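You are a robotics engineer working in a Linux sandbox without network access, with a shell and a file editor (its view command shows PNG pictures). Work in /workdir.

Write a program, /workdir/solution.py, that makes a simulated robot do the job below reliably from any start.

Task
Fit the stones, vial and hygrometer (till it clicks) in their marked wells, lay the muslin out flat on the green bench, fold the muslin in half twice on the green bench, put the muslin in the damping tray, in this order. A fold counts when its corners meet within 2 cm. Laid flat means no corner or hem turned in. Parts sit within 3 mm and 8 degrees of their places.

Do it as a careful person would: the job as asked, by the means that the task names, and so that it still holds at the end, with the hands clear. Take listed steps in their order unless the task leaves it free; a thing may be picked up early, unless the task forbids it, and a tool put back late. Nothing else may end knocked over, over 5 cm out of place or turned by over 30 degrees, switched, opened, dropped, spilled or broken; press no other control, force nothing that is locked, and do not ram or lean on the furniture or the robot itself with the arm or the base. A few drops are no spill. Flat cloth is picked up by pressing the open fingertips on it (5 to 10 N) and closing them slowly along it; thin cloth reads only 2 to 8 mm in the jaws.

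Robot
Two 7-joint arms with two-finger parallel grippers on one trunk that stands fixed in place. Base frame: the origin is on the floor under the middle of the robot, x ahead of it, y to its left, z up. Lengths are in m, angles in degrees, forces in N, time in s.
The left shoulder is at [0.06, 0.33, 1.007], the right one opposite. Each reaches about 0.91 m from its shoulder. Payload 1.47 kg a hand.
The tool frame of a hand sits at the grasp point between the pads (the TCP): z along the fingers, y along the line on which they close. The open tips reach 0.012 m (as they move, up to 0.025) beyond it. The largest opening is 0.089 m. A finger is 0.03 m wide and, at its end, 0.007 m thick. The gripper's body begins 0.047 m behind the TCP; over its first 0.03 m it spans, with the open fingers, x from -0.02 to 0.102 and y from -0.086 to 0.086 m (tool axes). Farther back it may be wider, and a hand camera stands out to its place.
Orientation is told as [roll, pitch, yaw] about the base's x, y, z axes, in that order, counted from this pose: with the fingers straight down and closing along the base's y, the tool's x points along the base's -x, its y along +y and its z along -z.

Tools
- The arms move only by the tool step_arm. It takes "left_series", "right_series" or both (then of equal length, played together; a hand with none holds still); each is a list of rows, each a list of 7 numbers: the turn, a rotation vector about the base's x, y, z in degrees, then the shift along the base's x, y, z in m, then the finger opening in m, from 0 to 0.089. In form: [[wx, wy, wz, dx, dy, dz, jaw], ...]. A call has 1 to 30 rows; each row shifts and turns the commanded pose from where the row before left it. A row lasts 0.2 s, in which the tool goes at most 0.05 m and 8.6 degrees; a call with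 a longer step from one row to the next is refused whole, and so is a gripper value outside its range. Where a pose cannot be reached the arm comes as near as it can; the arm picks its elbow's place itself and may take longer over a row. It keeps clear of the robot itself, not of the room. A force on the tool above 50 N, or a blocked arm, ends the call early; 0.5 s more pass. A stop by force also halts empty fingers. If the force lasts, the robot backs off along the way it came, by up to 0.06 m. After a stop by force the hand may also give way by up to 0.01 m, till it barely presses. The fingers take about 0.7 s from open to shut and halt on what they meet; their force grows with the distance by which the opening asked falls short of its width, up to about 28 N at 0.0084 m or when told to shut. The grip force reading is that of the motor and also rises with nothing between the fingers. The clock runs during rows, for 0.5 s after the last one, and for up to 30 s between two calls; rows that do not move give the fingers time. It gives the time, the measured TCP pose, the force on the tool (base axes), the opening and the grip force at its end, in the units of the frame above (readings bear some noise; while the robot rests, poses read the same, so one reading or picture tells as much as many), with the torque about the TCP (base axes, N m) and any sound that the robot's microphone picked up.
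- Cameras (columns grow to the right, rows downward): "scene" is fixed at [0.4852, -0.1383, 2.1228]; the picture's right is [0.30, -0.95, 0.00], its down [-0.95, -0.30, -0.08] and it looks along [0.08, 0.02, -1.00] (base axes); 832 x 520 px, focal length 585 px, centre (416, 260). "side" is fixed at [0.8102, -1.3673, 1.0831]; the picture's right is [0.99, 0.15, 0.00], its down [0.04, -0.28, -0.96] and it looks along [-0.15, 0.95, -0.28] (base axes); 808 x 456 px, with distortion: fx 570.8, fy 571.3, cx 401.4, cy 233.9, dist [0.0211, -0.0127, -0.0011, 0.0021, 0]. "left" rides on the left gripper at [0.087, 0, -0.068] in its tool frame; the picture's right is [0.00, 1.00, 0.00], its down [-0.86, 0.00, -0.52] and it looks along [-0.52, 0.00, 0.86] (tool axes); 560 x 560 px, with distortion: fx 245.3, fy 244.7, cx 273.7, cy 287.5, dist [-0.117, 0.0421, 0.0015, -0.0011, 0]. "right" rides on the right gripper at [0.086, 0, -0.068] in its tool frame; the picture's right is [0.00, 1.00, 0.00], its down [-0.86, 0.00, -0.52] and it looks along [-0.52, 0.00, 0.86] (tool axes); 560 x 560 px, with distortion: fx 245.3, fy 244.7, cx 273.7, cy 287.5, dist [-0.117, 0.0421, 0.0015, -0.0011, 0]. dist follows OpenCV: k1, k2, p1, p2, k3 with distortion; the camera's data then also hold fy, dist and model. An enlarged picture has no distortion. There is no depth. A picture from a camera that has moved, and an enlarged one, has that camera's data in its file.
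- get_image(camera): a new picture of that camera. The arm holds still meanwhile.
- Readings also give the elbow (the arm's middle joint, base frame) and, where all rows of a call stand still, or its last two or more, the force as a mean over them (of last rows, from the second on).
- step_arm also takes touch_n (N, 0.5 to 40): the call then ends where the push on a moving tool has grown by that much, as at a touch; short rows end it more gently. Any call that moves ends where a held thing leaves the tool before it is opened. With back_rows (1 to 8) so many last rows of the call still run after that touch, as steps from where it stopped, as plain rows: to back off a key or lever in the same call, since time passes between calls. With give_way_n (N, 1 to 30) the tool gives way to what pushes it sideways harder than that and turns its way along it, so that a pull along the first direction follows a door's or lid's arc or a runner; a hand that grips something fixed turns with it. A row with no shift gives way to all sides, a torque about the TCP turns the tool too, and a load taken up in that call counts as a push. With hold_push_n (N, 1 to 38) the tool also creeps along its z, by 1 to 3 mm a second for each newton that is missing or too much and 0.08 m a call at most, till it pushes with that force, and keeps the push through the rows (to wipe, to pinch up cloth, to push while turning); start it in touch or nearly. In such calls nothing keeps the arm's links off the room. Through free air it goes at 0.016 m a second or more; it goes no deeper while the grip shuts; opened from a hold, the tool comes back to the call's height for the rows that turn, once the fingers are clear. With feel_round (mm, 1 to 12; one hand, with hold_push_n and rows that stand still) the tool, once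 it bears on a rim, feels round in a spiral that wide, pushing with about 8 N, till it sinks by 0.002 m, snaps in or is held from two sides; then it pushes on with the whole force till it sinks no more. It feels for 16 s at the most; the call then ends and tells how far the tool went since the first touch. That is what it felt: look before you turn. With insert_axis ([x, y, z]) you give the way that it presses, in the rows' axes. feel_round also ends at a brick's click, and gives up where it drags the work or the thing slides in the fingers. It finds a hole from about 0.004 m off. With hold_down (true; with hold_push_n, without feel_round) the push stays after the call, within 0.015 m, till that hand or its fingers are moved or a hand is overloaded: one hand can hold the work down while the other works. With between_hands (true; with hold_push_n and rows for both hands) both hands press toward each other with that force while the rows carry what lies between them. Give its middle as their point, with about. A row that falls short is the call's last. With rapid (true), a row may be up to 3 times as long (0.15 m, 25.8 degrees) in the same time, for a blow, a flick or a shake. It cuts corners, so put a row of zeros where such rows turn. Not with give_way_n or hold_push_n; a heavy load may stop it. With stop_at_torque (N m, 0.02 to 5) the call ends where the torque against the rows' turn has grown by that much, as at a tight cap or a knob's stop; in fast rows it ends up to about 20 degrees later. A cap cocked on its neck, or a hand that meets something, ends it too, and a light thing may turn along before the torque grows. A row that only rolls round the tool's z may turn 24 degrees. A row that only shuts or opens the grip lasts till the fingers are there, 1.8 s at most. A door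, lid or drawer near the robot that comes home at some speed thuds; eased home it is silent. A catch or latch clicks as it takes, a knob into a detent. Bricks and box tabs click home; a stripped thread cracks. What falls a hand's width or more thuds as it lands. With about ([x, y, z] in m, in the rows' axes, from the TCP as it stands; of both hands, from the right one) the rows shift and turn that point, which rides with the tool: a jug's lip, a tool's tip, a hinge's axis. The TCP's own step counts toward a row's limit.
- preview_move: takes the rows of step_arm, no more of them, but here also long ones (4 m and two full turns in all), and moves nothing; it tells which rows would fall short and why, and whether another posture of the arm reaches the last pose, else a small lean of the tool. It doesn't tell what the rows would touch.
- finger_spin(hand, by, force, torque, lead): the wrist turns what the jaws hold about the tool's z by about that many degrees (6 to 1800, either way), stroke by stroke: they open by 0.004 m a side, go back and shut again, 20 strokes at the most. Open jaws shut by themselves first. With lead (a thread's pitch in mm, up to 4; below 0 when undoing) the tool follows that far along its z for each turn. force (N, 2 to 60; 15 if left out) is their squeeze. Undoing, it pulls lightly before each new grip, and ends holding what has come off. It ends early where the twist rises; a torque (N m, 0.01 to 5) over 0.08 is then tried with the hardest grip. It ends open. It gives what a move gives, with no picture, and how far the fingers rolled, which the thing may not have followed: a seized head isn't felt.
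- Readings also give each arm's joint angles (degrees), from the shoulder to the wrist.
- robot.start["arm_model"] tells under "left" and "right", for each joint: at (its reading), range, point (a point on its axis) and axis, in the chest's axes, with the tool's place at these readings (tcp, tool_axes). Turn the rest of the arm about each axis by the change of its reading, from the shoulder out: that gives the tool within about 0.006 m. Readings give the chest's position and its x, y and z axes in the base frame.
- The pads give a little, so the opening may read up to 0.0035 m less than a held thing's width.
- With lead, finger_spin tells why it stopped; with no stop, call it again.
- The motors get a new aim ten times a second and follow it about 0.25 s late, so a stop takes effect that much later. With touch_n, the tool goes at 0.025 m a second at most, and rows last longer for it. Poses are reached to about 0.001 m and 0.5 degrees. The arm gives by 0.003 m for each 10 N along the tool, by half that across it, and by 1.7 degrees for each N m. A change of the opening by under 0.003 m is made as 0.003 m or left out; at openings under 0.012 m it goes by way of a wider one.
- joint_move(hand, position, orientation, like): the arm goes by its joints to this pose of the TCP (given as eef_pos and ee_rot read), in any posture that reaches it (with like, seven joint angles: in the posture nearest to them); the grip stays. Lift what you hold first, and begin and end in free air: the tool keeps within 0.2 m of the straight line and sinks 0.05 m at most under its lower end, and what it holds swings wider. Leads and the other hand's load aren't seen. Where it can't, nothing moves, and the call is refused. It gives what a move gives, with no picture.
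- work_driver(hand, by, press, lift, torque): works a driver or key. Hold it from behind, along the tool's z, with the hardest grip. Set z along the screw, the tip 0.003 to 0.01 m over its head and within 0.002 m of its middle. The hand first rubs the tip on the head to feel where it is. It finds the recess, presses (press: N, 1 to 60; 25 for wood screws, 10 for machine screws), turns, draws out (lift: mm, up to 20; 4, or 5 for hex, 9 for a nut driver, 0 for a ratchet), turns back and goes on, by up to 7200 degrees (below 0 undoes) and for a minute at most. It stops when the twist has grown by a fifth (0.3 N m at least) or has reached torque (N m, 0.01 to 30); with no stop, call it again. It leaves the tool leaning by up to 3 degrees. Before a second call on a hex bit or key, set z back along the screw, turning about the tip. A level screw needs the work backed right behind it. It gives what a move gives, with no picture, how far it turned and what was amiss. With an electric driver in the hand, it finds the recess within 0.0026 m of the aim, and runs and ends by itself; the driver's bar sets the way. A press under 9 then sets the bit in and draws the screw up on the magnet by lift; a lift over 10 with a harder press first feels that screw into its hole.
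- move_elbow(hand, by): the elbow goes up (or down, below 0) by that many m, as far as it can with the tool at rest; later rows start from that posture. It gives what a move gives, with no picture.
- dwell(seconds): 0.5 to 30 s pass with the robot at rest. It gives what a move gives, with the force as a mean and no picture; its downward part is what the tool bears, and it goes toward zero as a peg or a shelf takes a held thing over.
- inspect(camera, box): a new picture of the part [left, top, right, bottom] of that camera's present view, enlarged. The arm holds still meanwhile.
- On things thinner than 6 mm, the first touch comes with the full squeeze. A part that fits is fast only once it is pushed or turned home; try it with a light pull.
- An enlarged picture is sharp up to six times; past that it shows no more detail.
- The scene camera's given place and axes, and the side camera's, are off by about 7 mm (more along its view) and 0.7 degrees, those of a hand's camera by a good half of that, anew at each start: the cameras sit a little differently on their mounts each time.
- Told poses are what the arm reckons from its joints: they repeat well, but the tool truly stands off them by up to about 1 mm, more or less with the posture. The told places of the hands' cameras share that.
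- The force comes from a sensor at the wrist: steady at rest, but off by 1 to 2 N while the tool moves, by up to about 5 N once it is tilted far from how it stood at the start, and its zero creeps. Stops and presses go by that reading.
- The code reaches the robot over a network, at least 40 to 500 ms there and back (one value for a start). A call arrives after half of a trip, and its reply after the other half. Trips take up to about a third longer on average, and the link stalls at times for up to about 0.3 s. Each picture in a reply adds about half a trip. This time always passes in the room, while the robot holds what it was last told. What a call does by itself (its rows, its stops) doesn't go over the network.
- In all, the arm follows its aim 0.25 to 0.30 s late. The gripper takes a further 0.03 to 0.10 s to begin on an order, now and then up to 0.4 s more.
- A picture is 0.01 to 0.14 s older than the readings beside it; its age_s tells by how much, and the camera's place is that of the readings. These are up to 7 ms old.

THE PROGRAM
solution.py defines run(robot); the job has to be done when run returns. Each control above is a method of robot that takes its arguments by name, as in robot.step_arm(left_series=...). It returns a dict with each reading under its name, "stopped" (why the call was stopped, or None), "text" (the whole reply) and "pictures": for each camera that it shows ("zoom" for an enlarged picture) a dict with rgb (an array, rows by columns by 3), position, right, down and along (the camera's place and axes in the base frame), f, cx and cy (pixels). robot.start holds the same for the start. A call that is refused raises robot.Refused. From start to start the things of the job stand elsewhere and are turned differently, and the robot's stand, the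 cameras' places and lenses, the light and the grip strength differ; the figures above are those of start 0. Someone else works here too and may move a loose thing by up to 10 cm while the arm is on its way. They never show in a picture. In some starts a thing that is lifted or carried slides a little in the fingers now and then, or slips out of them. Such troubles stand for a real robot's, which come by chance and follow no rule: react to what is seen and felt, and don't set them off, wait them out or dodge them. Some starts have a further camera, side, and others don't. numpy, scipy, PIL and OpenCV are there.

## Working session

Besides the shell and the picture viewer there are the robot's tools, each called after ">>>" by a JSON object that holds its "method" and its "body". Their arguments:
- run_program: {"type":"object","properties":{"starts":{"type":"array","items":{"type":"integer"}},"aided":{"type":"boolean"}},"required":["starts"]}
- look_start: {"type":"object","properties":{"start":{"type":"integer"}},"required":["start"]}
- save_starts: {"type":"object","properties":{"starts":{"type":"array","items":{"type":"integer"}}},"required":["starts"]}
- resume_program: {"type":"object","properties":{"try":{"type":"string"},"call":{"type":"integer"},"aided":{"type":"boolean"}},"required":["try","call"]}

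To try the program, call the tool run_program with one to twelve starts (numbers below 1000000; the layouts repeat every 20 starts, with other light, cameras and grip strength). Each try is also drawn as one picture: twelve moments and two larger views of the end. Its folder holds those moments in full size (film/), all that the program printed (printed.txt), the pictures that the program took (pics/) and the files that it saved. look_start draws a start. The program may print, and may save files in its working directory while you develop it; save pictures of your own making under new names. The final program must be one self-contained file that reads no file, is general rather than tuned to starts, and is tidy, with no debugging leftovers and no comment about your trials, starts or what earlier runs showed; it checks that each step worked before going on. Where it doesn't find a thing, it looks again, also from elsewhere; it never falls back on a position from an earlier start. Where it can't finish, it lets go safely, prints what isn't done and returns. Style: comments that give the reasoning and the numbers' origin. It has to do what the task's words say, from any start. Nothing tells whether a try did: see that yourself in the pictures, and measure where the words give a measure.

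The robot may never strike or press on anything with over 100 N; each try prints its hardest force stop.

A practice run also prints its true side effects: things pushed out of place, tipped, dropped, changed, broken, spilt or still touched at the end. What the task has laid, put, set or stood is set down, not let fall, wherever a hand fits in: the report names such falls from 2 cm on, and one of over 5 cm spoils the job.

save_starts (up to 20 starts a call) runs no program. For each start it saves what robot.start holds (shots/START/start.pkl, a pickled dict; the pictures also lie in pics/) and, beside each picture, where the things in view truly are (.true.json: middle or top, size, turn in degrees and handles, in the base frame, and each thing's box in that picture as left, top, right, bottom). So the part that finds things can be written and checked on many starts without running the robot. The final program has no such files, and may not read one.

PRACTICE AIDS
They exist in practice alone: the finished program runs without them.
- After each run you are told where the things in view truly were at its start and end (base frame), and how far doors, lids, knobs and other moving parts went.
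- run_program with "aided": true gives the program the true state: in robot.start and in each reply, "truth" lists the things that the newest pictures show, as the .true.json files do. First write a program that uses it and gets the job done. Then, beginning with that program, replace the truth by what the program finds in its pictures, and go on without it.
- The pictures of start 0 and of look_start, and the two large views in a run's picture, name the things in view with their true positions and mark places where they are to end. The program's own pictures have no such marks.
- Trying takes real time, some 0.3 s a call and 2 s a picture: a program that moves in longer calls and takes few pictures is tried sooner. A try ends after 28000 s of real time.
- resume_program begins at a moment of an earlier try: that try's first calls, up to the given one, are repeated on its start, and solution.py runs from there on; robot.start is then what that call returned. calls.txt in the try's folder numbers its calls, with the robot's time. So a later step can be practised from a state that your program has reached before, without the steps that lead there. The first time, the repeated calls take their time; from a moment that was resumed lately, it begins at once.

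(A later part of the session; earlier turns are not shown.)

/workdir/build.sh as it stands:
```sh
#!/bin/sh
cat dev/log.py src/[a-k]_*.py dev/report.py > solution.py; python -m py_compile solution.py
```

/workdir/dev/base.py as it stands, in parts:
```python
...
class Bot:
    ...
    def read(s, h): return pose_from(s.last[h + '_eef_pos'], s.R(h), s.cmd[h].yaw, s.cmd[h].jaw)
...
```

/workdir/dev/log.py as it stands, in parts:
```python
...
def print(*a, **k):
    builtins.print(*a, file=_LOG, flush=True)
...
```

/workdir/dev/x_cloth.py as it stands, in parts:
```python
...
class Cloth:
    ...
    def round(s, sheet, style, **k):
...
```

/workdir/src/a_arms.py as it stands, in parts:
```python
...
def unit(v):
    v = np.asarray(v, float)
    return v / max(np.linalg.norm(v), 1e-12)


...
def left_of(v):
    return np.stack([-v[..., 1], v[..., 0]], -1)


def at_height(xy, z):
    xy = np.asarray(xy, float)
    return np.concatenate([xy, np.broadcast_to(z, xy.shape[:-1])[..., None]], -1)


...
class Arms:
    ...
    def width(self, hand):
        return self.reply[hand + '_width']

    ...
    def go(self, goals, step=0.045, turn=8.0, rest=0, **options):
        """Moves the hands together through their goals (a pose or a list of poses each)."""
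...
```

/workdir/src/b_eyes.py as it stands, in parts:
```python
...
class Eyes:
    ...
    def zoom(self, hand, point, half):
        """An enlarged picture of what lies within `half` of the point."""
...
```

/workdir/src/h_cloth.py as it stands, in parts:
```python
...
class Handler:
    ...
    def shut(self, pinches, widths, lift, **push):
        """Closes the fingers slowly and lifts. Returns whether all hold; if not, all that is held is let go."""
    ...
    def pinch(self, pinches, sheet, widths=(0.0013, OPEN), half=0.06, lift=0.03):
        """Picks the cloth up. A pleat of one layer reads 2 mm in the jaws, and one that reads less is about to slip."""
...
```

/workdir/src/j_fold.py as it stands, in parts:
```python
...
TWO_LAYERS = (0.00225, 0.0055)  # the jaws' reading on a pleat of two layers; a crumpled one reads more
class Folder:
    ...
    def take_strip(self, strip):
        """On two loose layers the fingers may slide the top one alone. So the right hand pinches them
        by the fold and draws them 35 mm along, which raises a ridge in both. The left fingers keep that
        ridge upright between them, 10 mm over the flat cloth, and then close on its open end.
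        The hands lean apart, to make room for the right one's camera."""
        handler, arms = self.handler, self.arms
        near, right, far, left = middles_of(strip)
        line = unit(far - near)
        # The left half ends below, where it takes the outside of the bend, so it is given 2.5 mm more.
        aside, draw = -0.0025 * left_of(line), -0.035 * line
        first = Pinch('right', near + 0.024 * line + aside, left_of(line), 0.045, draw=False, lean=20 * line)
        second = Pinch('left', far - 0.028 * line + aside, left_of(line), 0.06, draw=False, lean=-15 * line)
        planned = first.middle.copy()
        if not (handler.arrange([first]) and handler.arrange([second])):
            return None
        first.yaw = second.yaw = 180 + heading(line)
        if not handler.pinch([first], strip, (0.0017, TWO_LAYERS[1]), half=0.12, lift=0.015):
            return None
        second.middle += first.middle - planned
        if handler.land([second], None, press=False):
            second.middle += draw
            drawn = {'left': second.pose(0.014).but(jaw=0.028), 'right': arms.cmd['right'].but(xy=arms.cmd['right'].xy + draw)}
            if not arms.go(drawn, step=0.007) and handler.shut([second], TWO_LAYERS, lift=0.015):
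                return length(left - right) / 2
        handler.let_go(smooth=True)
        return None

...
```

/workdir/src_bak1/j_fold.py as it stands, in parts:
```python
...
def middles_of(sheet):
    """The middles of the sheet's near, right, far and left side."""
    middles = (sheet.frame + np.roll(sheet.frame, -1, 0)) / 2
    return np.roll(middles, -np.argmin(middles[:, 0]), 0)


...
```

```bash
cd /workdir; sed -n '/^def true_corners/,$p' runs/047_start361/solution.py | head -90; for d in runs/047*; do echo == $d; grep -avE "^   (shift|trusts|span|tip|lag|unwind|NOHEM)|^fingers|^band" $d/log.txt | awk '/VAR|variant|TAKE/ {on=1} /LOOK/ && $0 ~ /one|rough|hem|flip|quart/ {next} /widths/ && $2 ~ /,/ {next} {print}' | cut -c1-170 | tail -22; done
```

```text
def true_corners(place):
    return np.array(truth_of(place, cams=('right', 'left', 'scene'))['own_corners'])

def lay_anew(self, strip):
    handler, arms = self.handler, self.arms
    left, right = sorted(strip.frame[np.argsort(strip.frame[:, 0])[:2]], key=lambda p: -p[1])
    pinches = hem_pinches(strip, left, right, deeper=0.003)
    if not (handler.arrange(pinches) and handler.pinch(pinches, strip)):
        return None
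    touch, line = BENCH_Z + strip.size[0].mean(), unit(left - right)
    if not handler.carry([{hand: arms.cmd[hand].but(z=touch + 0.045) for hand in HANDS}], step=0.03):
        return None
    def spread(by): return {hand: arms.cmd[hand].but(xy=arms.cmd[hand].xy + side * by * line) for hand, side in zip(HANDS, (1, -1))}
    arms.go(spread(0.045), step=0.005, touch_n=2.5); arms.go(spread(-0.003))
    end, ahead = np.array([handler.near + 0.135, handler.middle]), np.array([-1.0, 0])
    way = [(0.29, touch + 0.01, 0), (0.15, touch - 0.02, 0), (0.02, 0.778, 0), (0, LET_GO_Z, 0)]
    if not self.drape(wrap(90 - heading(line)), end, ahead, way, touch + 0.045):
        return None
    handler.let_go(smooth=True, then={hand: np.array([0, side * 0.015]) for hand, side in zip(HANDS, (1, -1))})
    handler.expected = end + [0.07, 0]
    note('anew')
    return handler.look()

RS = [(0, 0.018, 0.045), (0, 0.018, 0.06), (20, 0.032, 0.05)]
LS = [(0.03, 0.035, 0.06, 0.0), (0.03, 0.035, 0.085, 0.007), (0.07, 0.05, 0.08, 0.015), (0.05, 0.07, 0.08, 0.015)]

def trial(place, handler, strip, r, l):
    arms = place.arms; mm = lambda a: (np.asarray(a) * 1e3).round().astype(int).tolist()
    (lean, offset, jaw), (lift, draw, wide, higher) = RS[r], LS[l]
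    near, right, far, left = middles_of(strip); line = unit(far - near); across = left_of(line)
    first = Pinch('right', near + offset * line, across, jaw, draw=False, lean=lean * line)
    second = Pinch('left', far - 0.028 * line, across, wide, draw=False, lean=-15 * line)
    planned = first.middle.copy()
    if not (handler.arrange([first]) and handler.arrange([second])):
        print('NOARRANGE'); return False
    first.yaw = second.yaw = 180 + heading(line); second.floor += higher
    C0 = true_corners(place); order = np.lexsort((C0[:, 2], C0[:, 1] < strip.centre[1])); handler.misses = 0
    def moved(): 
        C = true_corners(place); return mm(((C - C0)[:, :2] @ across * -np.sign((C0[:, :2] - strip.centre) @ across))[order])
    ok = handler.pinch([first], strip, (0.0005, OPEN), half=0.12)
    wr = arms.width('right')
    if not ok:
        print('TRIAL R%d L%d right miss' % (r, l)); return False
    pose = arms.cmd['right']; first.lean = 20 * line
    back = draw + 0.008 * (lean == 0)
    ok = handler.carry([{'right': pose.but(xy=pose.xy - back * line, z=pose.z + lift - 0.03, lean=20 * line)}], step=0.01)
    if not ok:
        print('TRIAL R%d L%d right lost' % (r, l), wr); return False
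    second.middle += first.middle - planned - (draw + 0.1 * (lift - 0.03)) * line
    m1 = moved()
    handler.travel({'left': [second.pose(0.14).but(jaw=OPEN), second.pose(0.06).but(jaw=OPEN)]})
    target = at_height(second.middle, 0.745)
    shot(place, 'left', 'R%d L%d %.1f' % (r, l, wr * 1e3), 0.085, target)
    handler.misses = 0
    ok = handler.pinch([second], None, (-1, OPEN), press=False)
    wl = arms.width('left'); m2 = moved()
    shot(place, 'left', '%.1f %s' % (wl * 1e3, m2), 0.085, target); sheet_out('views', 8)
    print('TRIAL R%d L%d' % (r, l), 'w', wr, arms.width('right'), wl, arms.width('left'), 'z', mm(C0[order, 2] - 0.73), 'drawn', m1, m2, 'size', mm(strip.size.ravel()))
    return True

def run(robot):
    import traceback
    try:
        place = Workplace(robot); place.survey(); place.calibrate(); arms = place.arms
        k = layout(place); handler = Handler(place); flattener, folder = Flattener(handler), Folder(handler)
        look = handler.look
        class Enough(Exception): pass
        def look2():
            sheet = look()
            if sheet.open > 0.91 and sheet.dent < 0.02 and sheet.gaps.max() < 0.04: raise Enough(sheet)
            if arms.reply['time'] > 620: raise Failed('time')
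            return sheet
        handler.look = look2
        try: flattener.run(range(40))
        except Enough as e: sheet = e.args[0]
        handler.look = look
        note('fold1'); strip = folder.fold(sheet, folder.take_sheet)
        n = 0
        while strip is not None and arms.reply['time'] < 800 and 0.42 < strip.open < 0.6:
            trial(place, handler, strip, (k + n) % 3, (k + n) % 4); n += 1
            handler.let_go(smooth=True); handler.expected = strip.centre; note('undone')
            strip = handler.look(); handler.misses = 0
            if arms.reply['time'] > 770: break
            strip = lay_anew(folder, strip) or handler.look()
    except Exception:
        print(traceback.format_exc())
== runs/047_start352
   fit 270 1.0 0.13
   spot 0.97
   fit 270 0.99 0.14
   spot 1.12
   fit 270 1.0 0.15
   spot 0.81
   fit 187 1.0 0.1
mount 4 [-0.   1.7  6.3] [-0.38 -0.03  0.42] 0.17 [ 0.4324 -0.4743] -1.6
LOOK 1  t31 a0.19 0.18 size [136, 145, 237, 201] gaps [10, 62, 5, 46] skew [90, 90, 82, 90] dent 23 z 25 true [71, 97, 99, 154, 173, 240]
   widths [0.0023] [[0.411, 0.228]] [104]
LOOK 6 wfr wfl t181 a0.67 0.65 size [257, 243, 301, 324] gaps [10, 4, 0, 2] skew [29, 2, 20, 18] dent 6 z 7 true [184, 186, 290, 307, 340, 362]
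LOOK 9 wfr wfl t274 a0.65 0.63 size [254, 240, 308, 308] gaps [15, 1, 11, 0] skew [27, 4, 20, 9] dent 4 z 34 true [148, 168, 244, 263, 263, 329]
LOOK 11 Pnl Pnr Pfr Pfl t386 a0.77 0.74 size [326, 272, 271, 335] gaps [20, 9, 0, 0] skew [0, 7, 7, 2] dent 11 z 1 true [237, 282, 292, 332, 395, 411]
LOOK 14 fold1 t500 a0.54 0.53 size [188, 194, 336, 337] gaps [0, 5, 25, 3] skew [4, 4, 90, 0] dent 2 z 8 true [24, 39, 293, 308, 316, 330]
   widths [0.0021] [[0.434, 0.083]] [179]
   widths [0.0021] [[0.544, 0.081]] [179]
TRIAL R0 L0 w 0.0021 0.0021 0.0021 0.0021 z [1, 6, 1, 8] drawn [16, 16, 24, 21] [44, 43, 24, 22] size [188, 194, 336, 337]
LOOK 16  t543 a0.46 0.45 size [191, 185, 271, 312] gaps [4, 2, 10, 15] skew [1, 1, 39, 2] dent 11 z 9 true [28, 39, 231, 242, 257, 265]
   widths [0.0029] [[0.399, 0.084]] [175]
   widths [0.0016] [[0.504, 0.075]] [175]
TRIAL R1 L1 w 0.0029 0.0029 0.0016 0.0016 z [1, 4, 1, 9] drawn [29, 29, 28, 26] [32, 31, 29, 28] size [191, 185, 271, 312]
LOOK 18  t588 a0.41 0.4 size [191, 174, 271, 260] gaps [2, 3, 8, 7] skew [1, 3, 35, 1] dent 12 z 7 true [32, 39, 214, 226, 243, 254]
== runs/047_start353
   spot 1.09
   fit 267 0.98 0.11
mount 4 [1.  1.  2.3] [-0.08  0.04  0.23] 0.16 [ 0.434  -0.2726] 196.2
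LOOK 1  t39 a0.16 0.16 size [114, 108, 267, 144] gaps [43, 24, 19, 10] skew [90, 90, 58, 44] dent 25 z 57 true [78, 101, 102, 159, 162, 237]
   widths [0.0027] [[0.535, 0.351]] [271]
LOOK 5  t163 a0.56 0.53 size [1265, 465, 429, 1553] gaps [143, 1222, 0, 2] skew [90, 90, 53, 90] dent 62 z 6 true [93, 210, 304, 310, 316, 343]
LOOK 9 wfr wfl t320 a0.68 0.66 size [272, 231, 311, 330] gaps [1, 36, 5, 2] skew [2, 90, 4, 11] dent 13 z 4 true [147, 149, 287, 308, 332, 332]
   STOP 336.6 stopped in row 1 (left hand): the held thing left the tool; the commanded pose is now the measured one
LOOK 10  t349 a0.61 0.59 size [251, 216, 337, 281] gaps [16, 7, 15, 11] skew [5, 17, 38, 6] dent 10 z 3 true [150, 151, 247, 303, 311, 327]
   STOP 576.8 stopped in row 1 (right hand): the held thing left the tool; the commanded pose is now the measured one
LOOK 16  t590 a0.84 0.81 size [328, 294, 327, 313] gaps [13, 8, 13, 13] skew [25, 15, 21, 16] dent 8 z 12 true [238, 243, 290, 318, 377, 386]
Traceback (most recent call last):
  File "solution.py", line 1904, in run
    try: flattener.run(range(40))
         ~~~~~~~~~~~~~^^^^^^^^^^^
  File "solution.py", line 1512, in run
    sheet = self.handler.look()
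  File "solution.py", line 1901, in look2
    if arms.reply['time'] > 620: raise Failed('time')
                                 ^^^^^^^^^^^^^^^^^^^^
<run_path>.Failed: time

== runs/047_start354
   spot 1.13
   spot 1.24
   fit 270 0.99 0.16
   spot 1.1
   fit 270 1.0 0.1
   spot 0.77
   fit 184 1.0 0.08
   spot 1.18
   fit 270 0.99 0.13
mount 4 [-0.2 -1.7 -4.3] [-0.17  0.65  0.03] 0.23 [ 0.3701 -0.4776] 192.6
LOOK 1  t36 a0.20 0.2 size [155, 169, 234, 222] gaps [6, 74, 11, 53] skew [37, 90, 90, 90] dent 28 z 24 true [69, 75, 86, 143, 156, 211]
   widths [0.0024] [[0.697, 0.284]] [220]
LOOK 4  t110 a0.38 0.36 size [162, 244, 337, 131] gaps [0, 0, 70, 6] skew [90, 0, 90, 47] dent 49 z 24 true [80, 148, 174, 174, 188, 248]
   TEXT ['right hand out of reach, approached as far as the arm can: row 6 (row 6: the arm is stretched; short by 0.006 m and 0.0 degrees)']
   widths [0.002] [[0.506, -0.005]] [224]
LOOK 13  t405 a0.55 0.55 size [353, 68, 367, 375] gaps [85, 1, 4, 8] skew [90, 90, 73, 6] dent 92 z 14 true [58, 269, 293, 297, 337, 460]
LOOK 16 wnr wnl t505 a0.70 0.67 size [258, 227, 340, 345] gaps [2, 11, 18, 5] skew [10, 16, 38, 3] dent 7 z 9 true [143, 176, 267, 316, 345, 366]
LOOK 18 fold1 t584 a0.51 0.51 size [170, 167, 351, 357] gaps [0, 11, 1, 2] skew [4, 14, 11, 1] dent 4 z 14 true [8, 13, 345, 346, 350, 351]
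   widths [0.0024] [[0.445, 0.053]] [179]
   widths [0.0092] [[0.5, 0.052]] [179]
TRIAL R2 L2 w 0.0024 0.0024 0.0092 0.0092 z [1, 14, 8, 13] drawn [53, 58, 43, 46] [74, 79, 77, 85] size [170, 167, 351, 357]
LOOK 20  t634 a0.34 0.34 size [161, 173, 292, 209] gaps [8, 1, 0, 22] skew [2, 11, 2, 4] dent 11 z 14 true [11, 13, 183, 186, 192, 195]
== runs/047_start355
   spot 1.15
   spot 1.23
   fit 270 0.99 0.11
   spot 1.02
   fit 270 1.0 0.08
   spot 0.78
   fit 182 0.99 0.12
   spot 1.16
   fit 270 0.97 0.13
mount 4 [ 0.5  1.6 -1.9] [ 0.04 -0.07  0.24] 0.17 [ 0.4993 -0.2821] 99.3
LOOK 1  t33 a0.19 0.18 size [120, 155, 237, 167] gaps [48, 4, 16, 0] skew [90, 24, 41, 33] dent 26 z 45 true [79, 97, 101, 167, 177, 253]
   widths [0.0036] [[0.504, 0.27]] [139]
LOOK 8 wnr wnl t274 a0.72 0.67 size [259, 229, 356, 346] gaps [3, 9, 20, 36] skew [4, 14, 52, 90] dent 15 z 1 true [148, 173, 269, 323, 326, 351]
LOOK 10 fold1 t350 a0.51 0.49 size [167, 170, 354, 352] gaps [2, 5, 8, 2] skew [6, 4, 12, 5] dent 4 z 11 true [7, 26, 335, 335, 347, 347]
   widths [0.005] [[0.432, 0.12]] [179]
   widths [0.0036] [[0.483, 0.12]] [179]
TRIAL R0 L3 w 0.005 0.005 0.0036 0.0036 z [5, 11, 4, 11] drawn [69, 61, 63, 66] [82, 73, 76, 91] size [167, 170, 354, 352]
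LOOK 12  t408 a0.36 0.36 size [173, 169, 233, 261] gaps [17, 7, 15, 19] skew [4, 3, 14, 5] dent 17 z 11 true [15, 23, 183, 186, 197, 200]
== runs/047_start356
   widths [0.0024] [[0.532, 0.232]] [165]
   widths [0.0019] [[0.526, 0.037]] [200]
   widths [0.0019] [[0.533, 0.054]] [157]
   widths [0.0019] [[0.632, 0.091]] [176]
   widths [0.0019] [[0.451, 0.139]] [75]
LOOK 10 fold1 t378 a0.53 0.52 size [174, 187, 335, 353] gaps [0, 2, 26, 2] skew [3, 2, 85, 2] dent 7 z 17 true [24, 42, 295, 319, 330, 354]
   widths [0.004] [[0.439, 0.115]] [179]
   widths [0.0036] [[0.538, 0.113]] [179]
TRIAL R1 L0 w 0.004 0.004 0.0036 0.0036 z [1, 17, 1, 3] drawn [30, 31, 22, 22] [70, 72, 31, 46] size [174, 187, 335, 353]
LOOK 12 anew t476 a0.54 0.52 size [216, 176, 331, 323] gaps [23, 10, 11, 5] skew [90, 2, 37, 1] dent 4 z 17 true [25, 102, 305, 312, 316, 328]
   widths [0.0036] [[0.463, 0.122]] [183]
   widths [0.0019] [[0.563, 0.127]] [183]
TRIAL R2 L1 w 0.0036 0.0036 0.0019 0.0019 z [6, 17, 1, 4] drawn [32, 19, 13, 20] [60, 54, 13, 20] size [216, 176, 331, 323]
LOOK 14  t526 a0.48 0.47 size [215, 190, 302, 267] gaps [37, 2, 10, 12] skew [90, 2, 41, 8] dent 14 z 18 true [25, 100, 243, 250, 258, 259]
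   widths [0.0108] [[0.417, 0.111]] [181]
   widths [0.0] [[0.519, 0.112]] [181]
TRIAL R0 L2 w 0.0108 0.0108 0.0 0.0 z [2, 18, 1, 5] drawn [30, 10, 8, 21] [30, 10, 8, 21] size [215, 190, 302, 267]
LOOK 16  t578 a0.43 0.42 size [208, 198, 226, 285] gaps [35, 3, 10, 21] skew [90, 4, 39, 9] dent 15 z 19 true [31, 93, 190, 197, 199, 216]
   widths [0.0043] [[0.37, 0.118]] [172]
   widths [0.0] [[0.452, 0.107]] [172]
TRIAL R1 L3 w 0.0043 0.0043 0.0 0.0 z [2, 19, 5, 5] drawn [39, 51, 47, 26] [39, 50, 47, 26] size [208, 198, 226, 285]
LOOK 18  t638 a0.33 0.33 size [204, 183, 169, 224] gaps [42, 0, 15, 19] skew [90, 36, 51, 6] dent 24 z 20 true [29, 92, 137, 143, 165, 172]
== runs/047_start357
   spot 1.08
   spot 1.11
   fit 270 1.0 0.17
   spot 1.07
   fit 270 1.0 0.14
   spot 1.04
   fit 270 1.0 0.1
   spot 0.73
   fit 194 1.0 0.06
mount 4 [4.2 2.3 0.9] [-0.24 -0.07  0.13] 0.19 [ 0.4989 -0.3884] 277.7
LOOK 1  t34 a0.21 0.2 size [160, 159, 148, 240] gaps [11, 6, 66, 18] skew [6, 90, 90, 4] dent 25 z 23 true [69, 75, 88, 140, 151, 224]
   widths [0.002] [[0.609, 0.332]] [128]
LOOK 5  t154 a0.94 0.91 size [330, 334, 322, 348] gaps [9, 2, 10, 17] skew [1, 3, 14, 21] dent 6 z 6 true [308, 321, 327, 328, 443, 466]
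LOOK 6 fold1 t195 a0.51 0.49 size [179, 177, 335, 336] gaps [1, 5, 3, 3] skew [3, 4, 1, 0] dent 2 z 10 true [14, 32, 326, 327, 329, 331]
   widths [0.0028] [[0.458, 0.078]] [177]
   widths [0.0036] [[0.541, 0.074]] [177]
TRIAL R2 L1 w 0.0028 0.0028 0.0036 0.0036 z [4, 10, 1, 3] drawn [25, 24, 28, 25] [48, 46, 48, 50] size [179, 177, 335, 336]
LOOK 8 anew t283 a0.52 0.51 size [172, 194, 329, 343] gaps [1, 3, 8, 6] skew [14, 2, 7, 9] dent 4 z 10 true [57, 69, 315, 323, 324, 328]
   widths [0.002] [[0.452, 0.075]] [172]
   widths [0.002] [[0.534, 0.064]] [172]
TRIAL R0 L2 w 0.002 0.002 0.002 0.002 z [5, 10, 6, 9] drawn [36, 41, 49, 46] [42, 50, 57, 53] size [172, 194, 329, 343]
LOOK 10  t324 a0.41 0.4 size [174, 192, 237, 303] gaps [13, 0, 1, 16] skew [10, 4, 10, 0] dent 9 z 10 true [58, 71, 225, 230, 235, 237]
== runs/047_start358
   spot 1.06
   spot 1.2
   fit 270 1.0 0.17
   spot 1.2
   fit 270 1.0 0.08
   spot 0.73
   fit 175 1.0 0.12
   spot 1.1
   fit 265 0.97 0.14
mount 4 [-2.3  0.1 -2.3] [-0.3  -0.27 -0.12] 0.2 [ 0.4488 -0.3977] 159.0
LOOK 1  t42 a0.19 0.17 size [104, 103, 169, 251] gaps [10, 0, 18, 32] skew [90, 30, 90, 90] dent 30 z 33 true [83, 86, 112, 144, 175, 250]
   widths [0.002] [[0.43, 0.148]] [79]
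LOOK 6 fold1 t219 a0.50 0.49 size [164, 172, 351, 349] gaps [17, 6, 3, 0] skew [43, 5, 6, 5] dent 4 z 21 true [11, 46, 326, 327, 345, 346]
   widths [0.0045] [[0.429, 0.086]] [179]
   widths [0.0055] [[0.497, 0.085]] [179]
TRIAL R0 L2 w 0.0045 0.0045 0.0055 0.0055 z [17, 18, 1, 21] drawn [68, 65, 66, 60] [106, 102, 86, 74] size [164, 172, 351, 349]
LOOK 8  t278 a0.33 0.33 size [167, 169, 213, 266] gaps [27, 8, 0, 9] skew [53, 4, 0, 2] dent 9 z 16 true [10, 44, 197, 198, 201, 202]
== runs/047_start359
LOOK 1  t36 a0.16 0.16 size [92, 128, 199, 130] gaps [15, 39, 13, 3] skew [90, 90, 90, 1] dent 47 z 22 true [83, 95, 125, 135, 145, 217]
   widths [0.0032] [[0.458, 0.352]] [224]
   TEXT ['left hand out of reach, approached as far as the arm can: row 16 (row 16: the arm would meet the other arm; short by 0.028 m and 3.0 degrees)']
   STOP 311.2 the arm fell short
   TEXT ['right hand out of reach, approached as far as the arm can: row 2 (row 2: the arm would meet the other arm; short by 0.011 m and 1.0 degrees)']
   STOP 316.4 the arm fell short
   TEXT ['left hand out of reach, approached as far as the arm can: row 1 (row 1: the arm would meet the other arm; short by 0.023 m and 0.0 degrees)', 'right hand out of
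LOOK 9  t322 a0.38 0.37 size [83, 323, 323, 158] gaps [76, 0, 0, 0] skew [90, 46, 90, 74] dent 76 z 21 true [73, 161, 231, 248, 280, 313]
   widths [0.0023] [[0.566, 0.077]] [149]
   widths [0.002] [[0.334, -0.004]] [86]
LOOK 17  t610 a0.39 0.38 size [316, 268, 440, 403] gaps [9, 176, 4, 120] skew [10, 90, 90, 90] dent 38 z 25 true [45, 134, 171, 247, 279, 398]
Traceback (most recent call last):
  File "solution.py", line 1904, in run
    try: flattener.run(range(40))
         ~~~~~~~~~~~~~^^^^^^^^^^^
  File "solution.py", line 1512, in run
    sheet = self.handler.look()
  File "solution.py", line 1901, in look2
    if arms.reply['time'] > 620: raise Failed('time')
                                 ^^^^^^^^^^^^^^^^^^^^
<run_path>.Failed: time

== runs/047_start360
   spot 1.12
   fit 270 1.0 0.13
   spot 1.12
   fit 270 1.0 0.07
   spot 0.76
   fit 191 1.0 0.07
mount 4 [-3.6  1.1  0.3] [-0.15 -0.09  0.02] 0.18 [ 0.4719 -0.4552] -2.8
LOOK 1  t38 a0.21 0.21 size [113, 137, 153, 240] gaps [14, 4, 0, 41] skew [90, 63, 30, 90] dent 30 z 38 true [78, 94, 101, 164, 169, 246]
   widths [0.0016] [[0.531, 0.29]] [106]
LOOK 5 fold1 t181 a0.52 0.52 size [168, 166, 357, 362] gaps [1, 3, 0, 1] skew [3, 0, 2, 3] dent 2 z 5 true [12, 57, 303, 316, 352, 364]
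   widths [0.002] [[0.449, 0.09]] [179]
   widths [0.0031] [[0.535, 0.089]] [179]
TRIAL R0 L0 w 0.002 0.002 0.0031 0.0031 z [1, 2, 1, 5] drawn [32, 34, 29, 28] [35, 37, 49, 57] size [168, 166, 357, 362]
LOOK 7 anew t261 a0.51 0.5 size [171, 162, 357, 352] gaps [0, 3, 6, 2] skew [1, 1, 10, 7] dent 8 z 15 true [50, 82, 277, 315, 322, 353]
   widths [0.0023] [[0.456, 0.058]] [186]
   widths [0.0027] [[0.541, 0.067]] [186]
TRIAL R1 L1 w 0.0023 0.0023 0.0027 0.0027 z [1, 1, 1, 15] drawn [31, 31, 36, 33] [49, 54, 50, 53] size [171, 162, 357, 352]
LOOK 9  t316 a0.44 0.43 size [174, 163, 299, 309] gaps [0, 5, 9, 2] skew [7, 2, 7, 6] dent 7 z 8 true [48, 82, 221, 259, 278, 307]
   widths [0.0097] [[0.441, 0.053]] [185]
   widths [0.0027] [[0.495, 0.057]] [185]
TRIAL R2 L2 w 0.0097 0.0097 0.0027 0.0027 z [1, 1, 1, 8] drawn [48, 52, 38, 30] [48, 55, 60, 47] size [174, 163, 299, 309]
LOOK 11  t370 a0.34 0.33 size [204, 156, 174, 297] gaps [0, 43, 6, 3] skew [90, 90, 8, 5] dent 48 z 10 true [42, 78, 167, 206, 219, 252]
== runs/047_start361
mount 4 [-0.1  2.9  0.8] [ 0.06  0.2  -0.08] 0.21 [ 0.4175 -0.4534] -0.7
LOOK 1  t38 a0.16 0.16 size [88, 132, 182, 126] gaps [8, 40, 16, 0] skew [15, 90, 29, 8] dent 44 z 23 true [97, 100, 111, 115, 132, 184]
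LOOK 2  t43 a0.16 0.16 size [88, 131, 183, 127] gaps [9, 41, 16, 0] skew [15, 90, 67, 10] dent 43 z 23 true [97, 100, 111, 115, 132, 184]
   widths [0.0052] [[0.558, 0.3]] [154]
   widths [0.0048] [[0.642, 0.108]] [136]
LOOK 9 fold1 t289 a0.51 0.49 size [167, 166, 357, 353] gaps [1, 4, 4, 1] skew [3, 4, 4, 3] dent 3 z 9 true [9, 10, 343, 347, 352, 356]
   widths [0.0022] [[0.438, 0.091]] [181]
   widths [0.0033] [[0.523, 0.092]] [181]
TRIAL R1 L1 w 0.0022 0.0022 0.0033 0.0033 z [1, 9, 1, 4] drawn [30, 34, 27, 33] [51, 70, 39, 51] size [167, 166, 357, 353]
LOOK 11 anew t382 a0.51 0.5 size [169, 166, 364, 347] gaps [6, 2, 9, 1] skew [4, 5, 10, 2] dent 4 z 7 true [17, 20, 340, 343, 346, 350]
   widths [0.0022] [[0.452, 0.063]] [185]
   widths [0.0044] [[0.505, 0.068]] [185]
TRIAL R2 L2 w 0.0022 0.0022 0.0044 0.0044 z [1, 7, 1, 4] drawn [52, 50, 42, 42] [68, 67, 53, 53] size [169, 166, 364, 347]
LOOK 13 anew t466 a0.50 0.49 size [165, 166, 361, 348] gaps [17, 4, 8, 4] skew [46, 7, 10, 4] dent 5 z 11 true [13, 33, 337, 338, 345, 346]
   widths [0.0022] [[0.438, 0.082]] [179]
   widths [0.0081] [[0.486, 0.082]] [179]
TRIAL R0 L3 w 0.0022 0.0022 0.0081 0.0081 z [1, 11, 1, 4] drawn [47, 47, 50, 47] [51, 52, 50, 47] size [165, 166, 361, 348]
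LOOK 15 anew t559 a0.50 0.49 size [166, 167, 343, 373] gaps [9, 15, 21, 3] skew [12, 12, 33, 9] dent 5 z 7 true [29, 33, 315, 338, 343, 366]
   widths [0.0022] [[0.436, 0.095]] [178]
   widths [0.0037] [[0.52, 0.091]] [178]
TRIAL R1 L0 w 0.0022 0.0022 0.0037 0.0037 z [1, 7, 1, 1] drawn [36, 32, 52, 53] [54, 48, 81, 86] size [166, 167, 343, 373]
LOOK 17  t623 a0.40 0.39 size [173, 170, 283, 268] gaps [26, 18, 13, 17] skew [90, 14, 35, 7] dent 18 z 5 true [26, 35, 191, 216, 221, 246]
== runs/047_start362
   spot 1.05
   spot 1.14
   fit 269 1.0 0.16
   spot 1.12
   fit 270 1.0 0.07
   spot 0.73
   fit 184 1.0 0.13
   spot 1.05
   fit 269 0.99 0.14
mount 4 [ 2.4 -1.8 -5.5] [-0.13  0.38 -0.36] 0.2 [ 0.3743 -0.4436] 187.8
LOOK 1  t36 a0.24 0.23 size [187, 230, 232, 245] gaps [9, 73, 1, 84] skew [86, 90, 6, 90] dent 29 z 16 true [53, 61, 130, 180, 181, 231]
   widths [0.0024] [[0.416, 0.33]] [117]
LOOK 6 fold1 t210 a0.49 0.47 size [180, 165, 324, 336] gaps [0, 7, 4, 4] skew [5, 9, 1, 12] dent 8 z 4 true [9, 97, 310, 318, 323, 331]
   widths [0.0028] [[0.444, 0.092]] [183]
   widths [0.0] [[0.503, 0.095]] [183]
TRIAL R2 L2 w 0.0028 0.0028 0.0 0.0 z [1, 4, 1, 4] drawn [50, 15, 17, 19] [52, 16, 17, 20] size [180, 165, 324, 336]
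LOOK 8 anew t299 a0.48 0.48 size [206, 147, 323, 321] gaps [6, 13, 4, 0] skew [11, 6, 6, 43] dent 6 z 6 true [40, 57, 313, 319, 327, 328]
   widths [0.0073] [[0.45, 0.096]] [189]
   widths [0.0] [[0.508, 0.105]] [189]
TRIAL R0 L3 w 0.0073 0.0073 0.0 0.0 z [1, 6, 1, 4] drawn [59, 42, 48, 43] [59, 42, 49, 44] size [206, 147, 323, 321]
LOOK 10  t347 a0.40 0.4 size [211, 161, 270, 259] gaps [34, 4, 21, 9] skew [90, 6, 20, 90] dent 24 z 11 true [31, 56, 200, 221, 228, 245]
== runs/047_start363
   spot 1.14
   fit 270 1.0 0.1
   spot 1.21
   fit 270 0.99 0.11
   spot 0.87
   fit 205 1.0 0.1
mount 4 [ 5.2  2.1 -3.4] [-0.06  0.3   0.62] 0.19 [ 0.3842 -0.423 ] 338.4
LOOK 1  t37 a0.16 0.15 size [81, 137, 240, 143] gaps [18, 46, 13, 4] skew [55, 90, 51, 33] dent 38 z 27 true [80, 85, 117, 159, 171, 232]
   widths [0.0027] [[0.57, 0.313]] [230]
   widths [0.0032] [[0.678, 0.265]] [94]
LOOK 5  t133 a0.24 0.23 size [150, 116, 143, 291] gaps [18, 31, 0, 12] skew [90, 90, 8, 90] dent 29 z 12 true [53, 83, 91, 104, 172, 194]
   TEXT ['right hand out of reach, approached as far as the arm can: row 10 (row 10: the arm is stretched; short by 0.004 m and 0.0 degrees)']
LOOK 8  t215 a0.30 0.3 size [206, 138, 142, 372] gaps [4, 53, 21, 2] skew [90, 90, 9, 90] dent 49 z 18 true [111, 135, 145, 181, 250, 259]
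LOOK 11 fold1 t320 a0.49 0.49 size [163, 167, 345, 356] gaps [0, 8, 8, 0] skew [5, 1, 0, 5] dent 6 z 6 true [2, 16, 341, 342, 353, 354]
   widths [0.0041] [[0.434, 0.098]] [180]
   widths [0.0019] [[0.481, 0.097]] [180]
TRIAL R0 L3 w 0.0041 0.0041 0.0019 0.0019 z [6, 6, 1, 5] drawn [59, 58, 54, 53] [76, 75, 54, 55] size [163, 167, 345, 356]
LOOK 13 anew t402 a0.50 0.48 size [165, 167, 342, 362] gaps [10, 0, 4, 10] skew [9, 0, 2, 7] dent 5 z 7 true [7, 25, 339, 341, 344, 346]
   widths [0.0027] [[0.415, 0.103]] [183]
   widths [0.0035] [[0.5, 0.106]] [183]
TRIAL R1 L0 w 0.0027 0.0024 0.0035 0.0035 z [6, 7, 1, 2] drawn [38, 35, 31, 31] [80, 67, 40, 61] size [165, 167, 342, 362]
LOOK 15  t473 a0.39 0.39 size [171, 181, 215, 318] gaps [17, 0, 0, 28] skew [3, 2, 39, 3] dent 18 z 6 true [19, 24, 211, 227, 229, 246]
```

```bash
cd /workdir; python - <<'EOF'
def sub(path, old, new):
    s = open(path).read(); assert s.count(old) == 1, (path, old[:60], s.count(old)); open(path, 'w').write(s.replace(old, new))
j = 'src/j_fold.py'
sub(j, "near + 0.024 * line + aside", "near + 0.019 * line + aside")
sub(j, "half=0.12, lift=0.015):", "half=0.12, lift=0.018):")
sub(j, "        if not handler.pinch([first], strip,", "        watch = Watch(handler, strip)  #DEV\n        if not handler.pinch([first], strip,")
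sub(j, "            second.middle += draw\n", "            watch('placed', second)  #DEV\n            second.middle += draw\n")
sub(j, """            if not arms.go(drawn, step=0.007) and handler.shut([second], TWO_LAYERS, lift=0.015):
""", """            stopped = arms.go(drawn, step=0.007)
            watch('drawn', second)  #DEV
            if not stopped and handler.shut([second], TWO_LAYERS, lift=0.015):
                watch('shut', second)  #DEV
""")
EOF
cat >> dev/report.py <<'EOF'

RIDGES = []
class Watch:
    def __init__(self, handler, strip):
        self.handler, self.strip = handler, strip
        self.C0 = self.corners(handler.eyes.truth)
        near, right, far, left = middles_of(strip); self.across = left_of(unit(far - near))
    def corners(self, truth):
        T = [t for t in truth or [] if t['name'] == 'muslin' and 'own_corners' in t]
        return np.array(T[0]['own_corners']) if T else None
    def __call__(self, tag, pinch):
        eyes, arms = self.handler.eyes, self.handler.arms
        v = eyes.zoom('left', at_height(pinch.middle, 0.75), 0.06); C = self.corners(eyes.truth); drawn = ''
        if C is not None and self.C0 is not None:
            order = np.lexsort((self.C0[:, 2], self.C0[:, 1] < self.strip.centre[1]))
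            drawn = (1e3 * ((C - self.C0)[:, :2] @ self.across * -np.sign((self.C0[:, :2] - self.strip.centre) @ self.across))[order]).round().astype(int).tolist()
        print('DRAWN', tag, drawn, arms.width('left'), arms.width('right'))
        im = cv2.resize(v.rgb, (250, 250), interpolation=cv2.INTER_AREA); cv2.putText(im, tag, (3, 20), 0, 0.7, (255, 255, 0), 2); RIDGES.append(im)
        cv2.imwrite('ridge.png', np.hstack(RIDGES)[..., ::-1])
EOF
./build.sh; timeout 300 python dev/mock.py 'runs/046_start34[28]' 2>&1 | tail -8
```

```text
342 
Traceback (most recent call last):
  File "/workdir/dev/mock.py", line 42, in <module>
    sheet = f.run(range(len(outlines)))
TypeError: Flattener.run() takes 1 positional argument but 2 were given

348 
```

```bash
cd /workdir; sed -i 's/f.run(range(len(outlines)))/f.run()/' dev/mock.py; sed -n 25,60p dev/mock.py; timeout 500 python dev/mock.py 'runs/046_start34[0258]' 2>&1 | tail -30
```

```text
        s.r = r; return r
Q = np.array([0.47, 0.1]) + 0.087 * SQUARE
def make(mid=None):
    robot = Robot(); place = Workplace(robot)
    place.bench = np.array([[0.19, -0.77], [0.97, -0.77], [0.97, 0.18], [0.74, 0.41], [0.19, 0.41]]); place.tray = Tray(0.39, -0.42, 163)
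    place.see_tray = lambda: None
    h = Handler(place); h.shift_seen = lambda *a: np.zeros(2); Flattener.curls_up = lambda *a: np.random.rand() < 0.2
    return robot, h

for DEEP in (0,):
  for name, outlines in runs.items():
    robot, h = make(); f = Flattener(h); seq = iter(outlines); out = []
    def look():
        out.append(' '.join(NOTES) + ('!%d' % len(robot.short) if robot.short else '')); NOTES.clear(); robot.short.clear()
        s = Sheet(next(seq)); h.look_at('right', s.centre); out.append('%.2f' % s.open); return s
    h.look = look
    try:
        sheet = f.run()
        F = Folder(h); F.halved = lambda *a, **k: True; out.append('FLAT'); h.look = lambda: Sheet(np.array([p for a, b in zip(Q, np.roll(Q, -1, 0)) for p in np.linspace(a, b, 170)])); out.append(str(F.stow(h.look())) + str(robot.short)); f.unfold(F.tail)
    except Failed: pass
    except Exception: builtins.print(traceback.format_exc())
    builtins.print(name[-3:], ' '.join(out))
  File "/workdir/dev/mock.py", line 42, in <module>
    sheet = f.run()
  File "<string>", line 1526, in run
  File "<string>", line 1498, in straighten
  File "/workdir/dev/mock.py", line 39, in look
    s = Sheet(next(seq)); h.look_at('right', s.centre); out.append('%.2f' % s.open); return s
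              ~~~~^^^^^
StopIteration

342 tray one 0.24 one 0.34 one 0.41 rough> 0.49 rough< 0.53 rough> 0.98 Pnl Pnr Pfr Pfl 0.99 T 0.52 Pfl 0.27 T 0.25 Pfl
Traceback (most recent call last):
  File "/workdir/dev/mock.py", line 42, in <module>
    sheet = f.run()
  File "<string>", line 1520, in run
  File "/workdir/dev/mock.py", line 39, in look
    s = Sheet(next(seq)); h.look_at('right', s.centre); out.append('%.2f' % s.open); return s
              ~~~~^^^^^
StopIteration

345  0.20 one 0.41 rough< 0.42 rough> 0.73 quart< 0.99 Pnr Pfr Pfl Pnl 1.00 T 0.52 Pfr 0.46 T 0.28 Pfr 0.28 one 0.28 one 0.21 one 0.22 one 0.35 rough> 0.58 hem< 0.70 hem< 0.99 wnr 0.97 wfl 0.97 wfl 0.97 wfr 0.96 wnr 0.99 wnr 0.66 hem< 0.66 hem< 0.96 Pnl Pnr Pfr Pfl 0.98 T 0.97 Pnl 0.98 wnr 0.98 wfr 0.98 flip< 0.97 wnl 0.74 hem> 0.74 hem< 1.01 wfl 1.01 flip> 1.00 wfl
Traceback (most recent call last):
  File "/workdir/dev/mock.py", line 42, in <module>
    sheet = f.run()
  File "<string>", line 1520, in run
  File "/workdir/dev/mock.py", line 39, in look
    s = Sheet(next(seq)); h.look_at('right', s.centre); out.append('%.2f' % s.open); return s
              ~~~~^^^^^
StopIteration

348  0.18 one 0.35 rough> 0.40 rough< 0.68 hem> 0.97 Pnr Pfr Pfl Pnl 1.00 T 0.52 Pfl 0.27 one 0.25 one
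```

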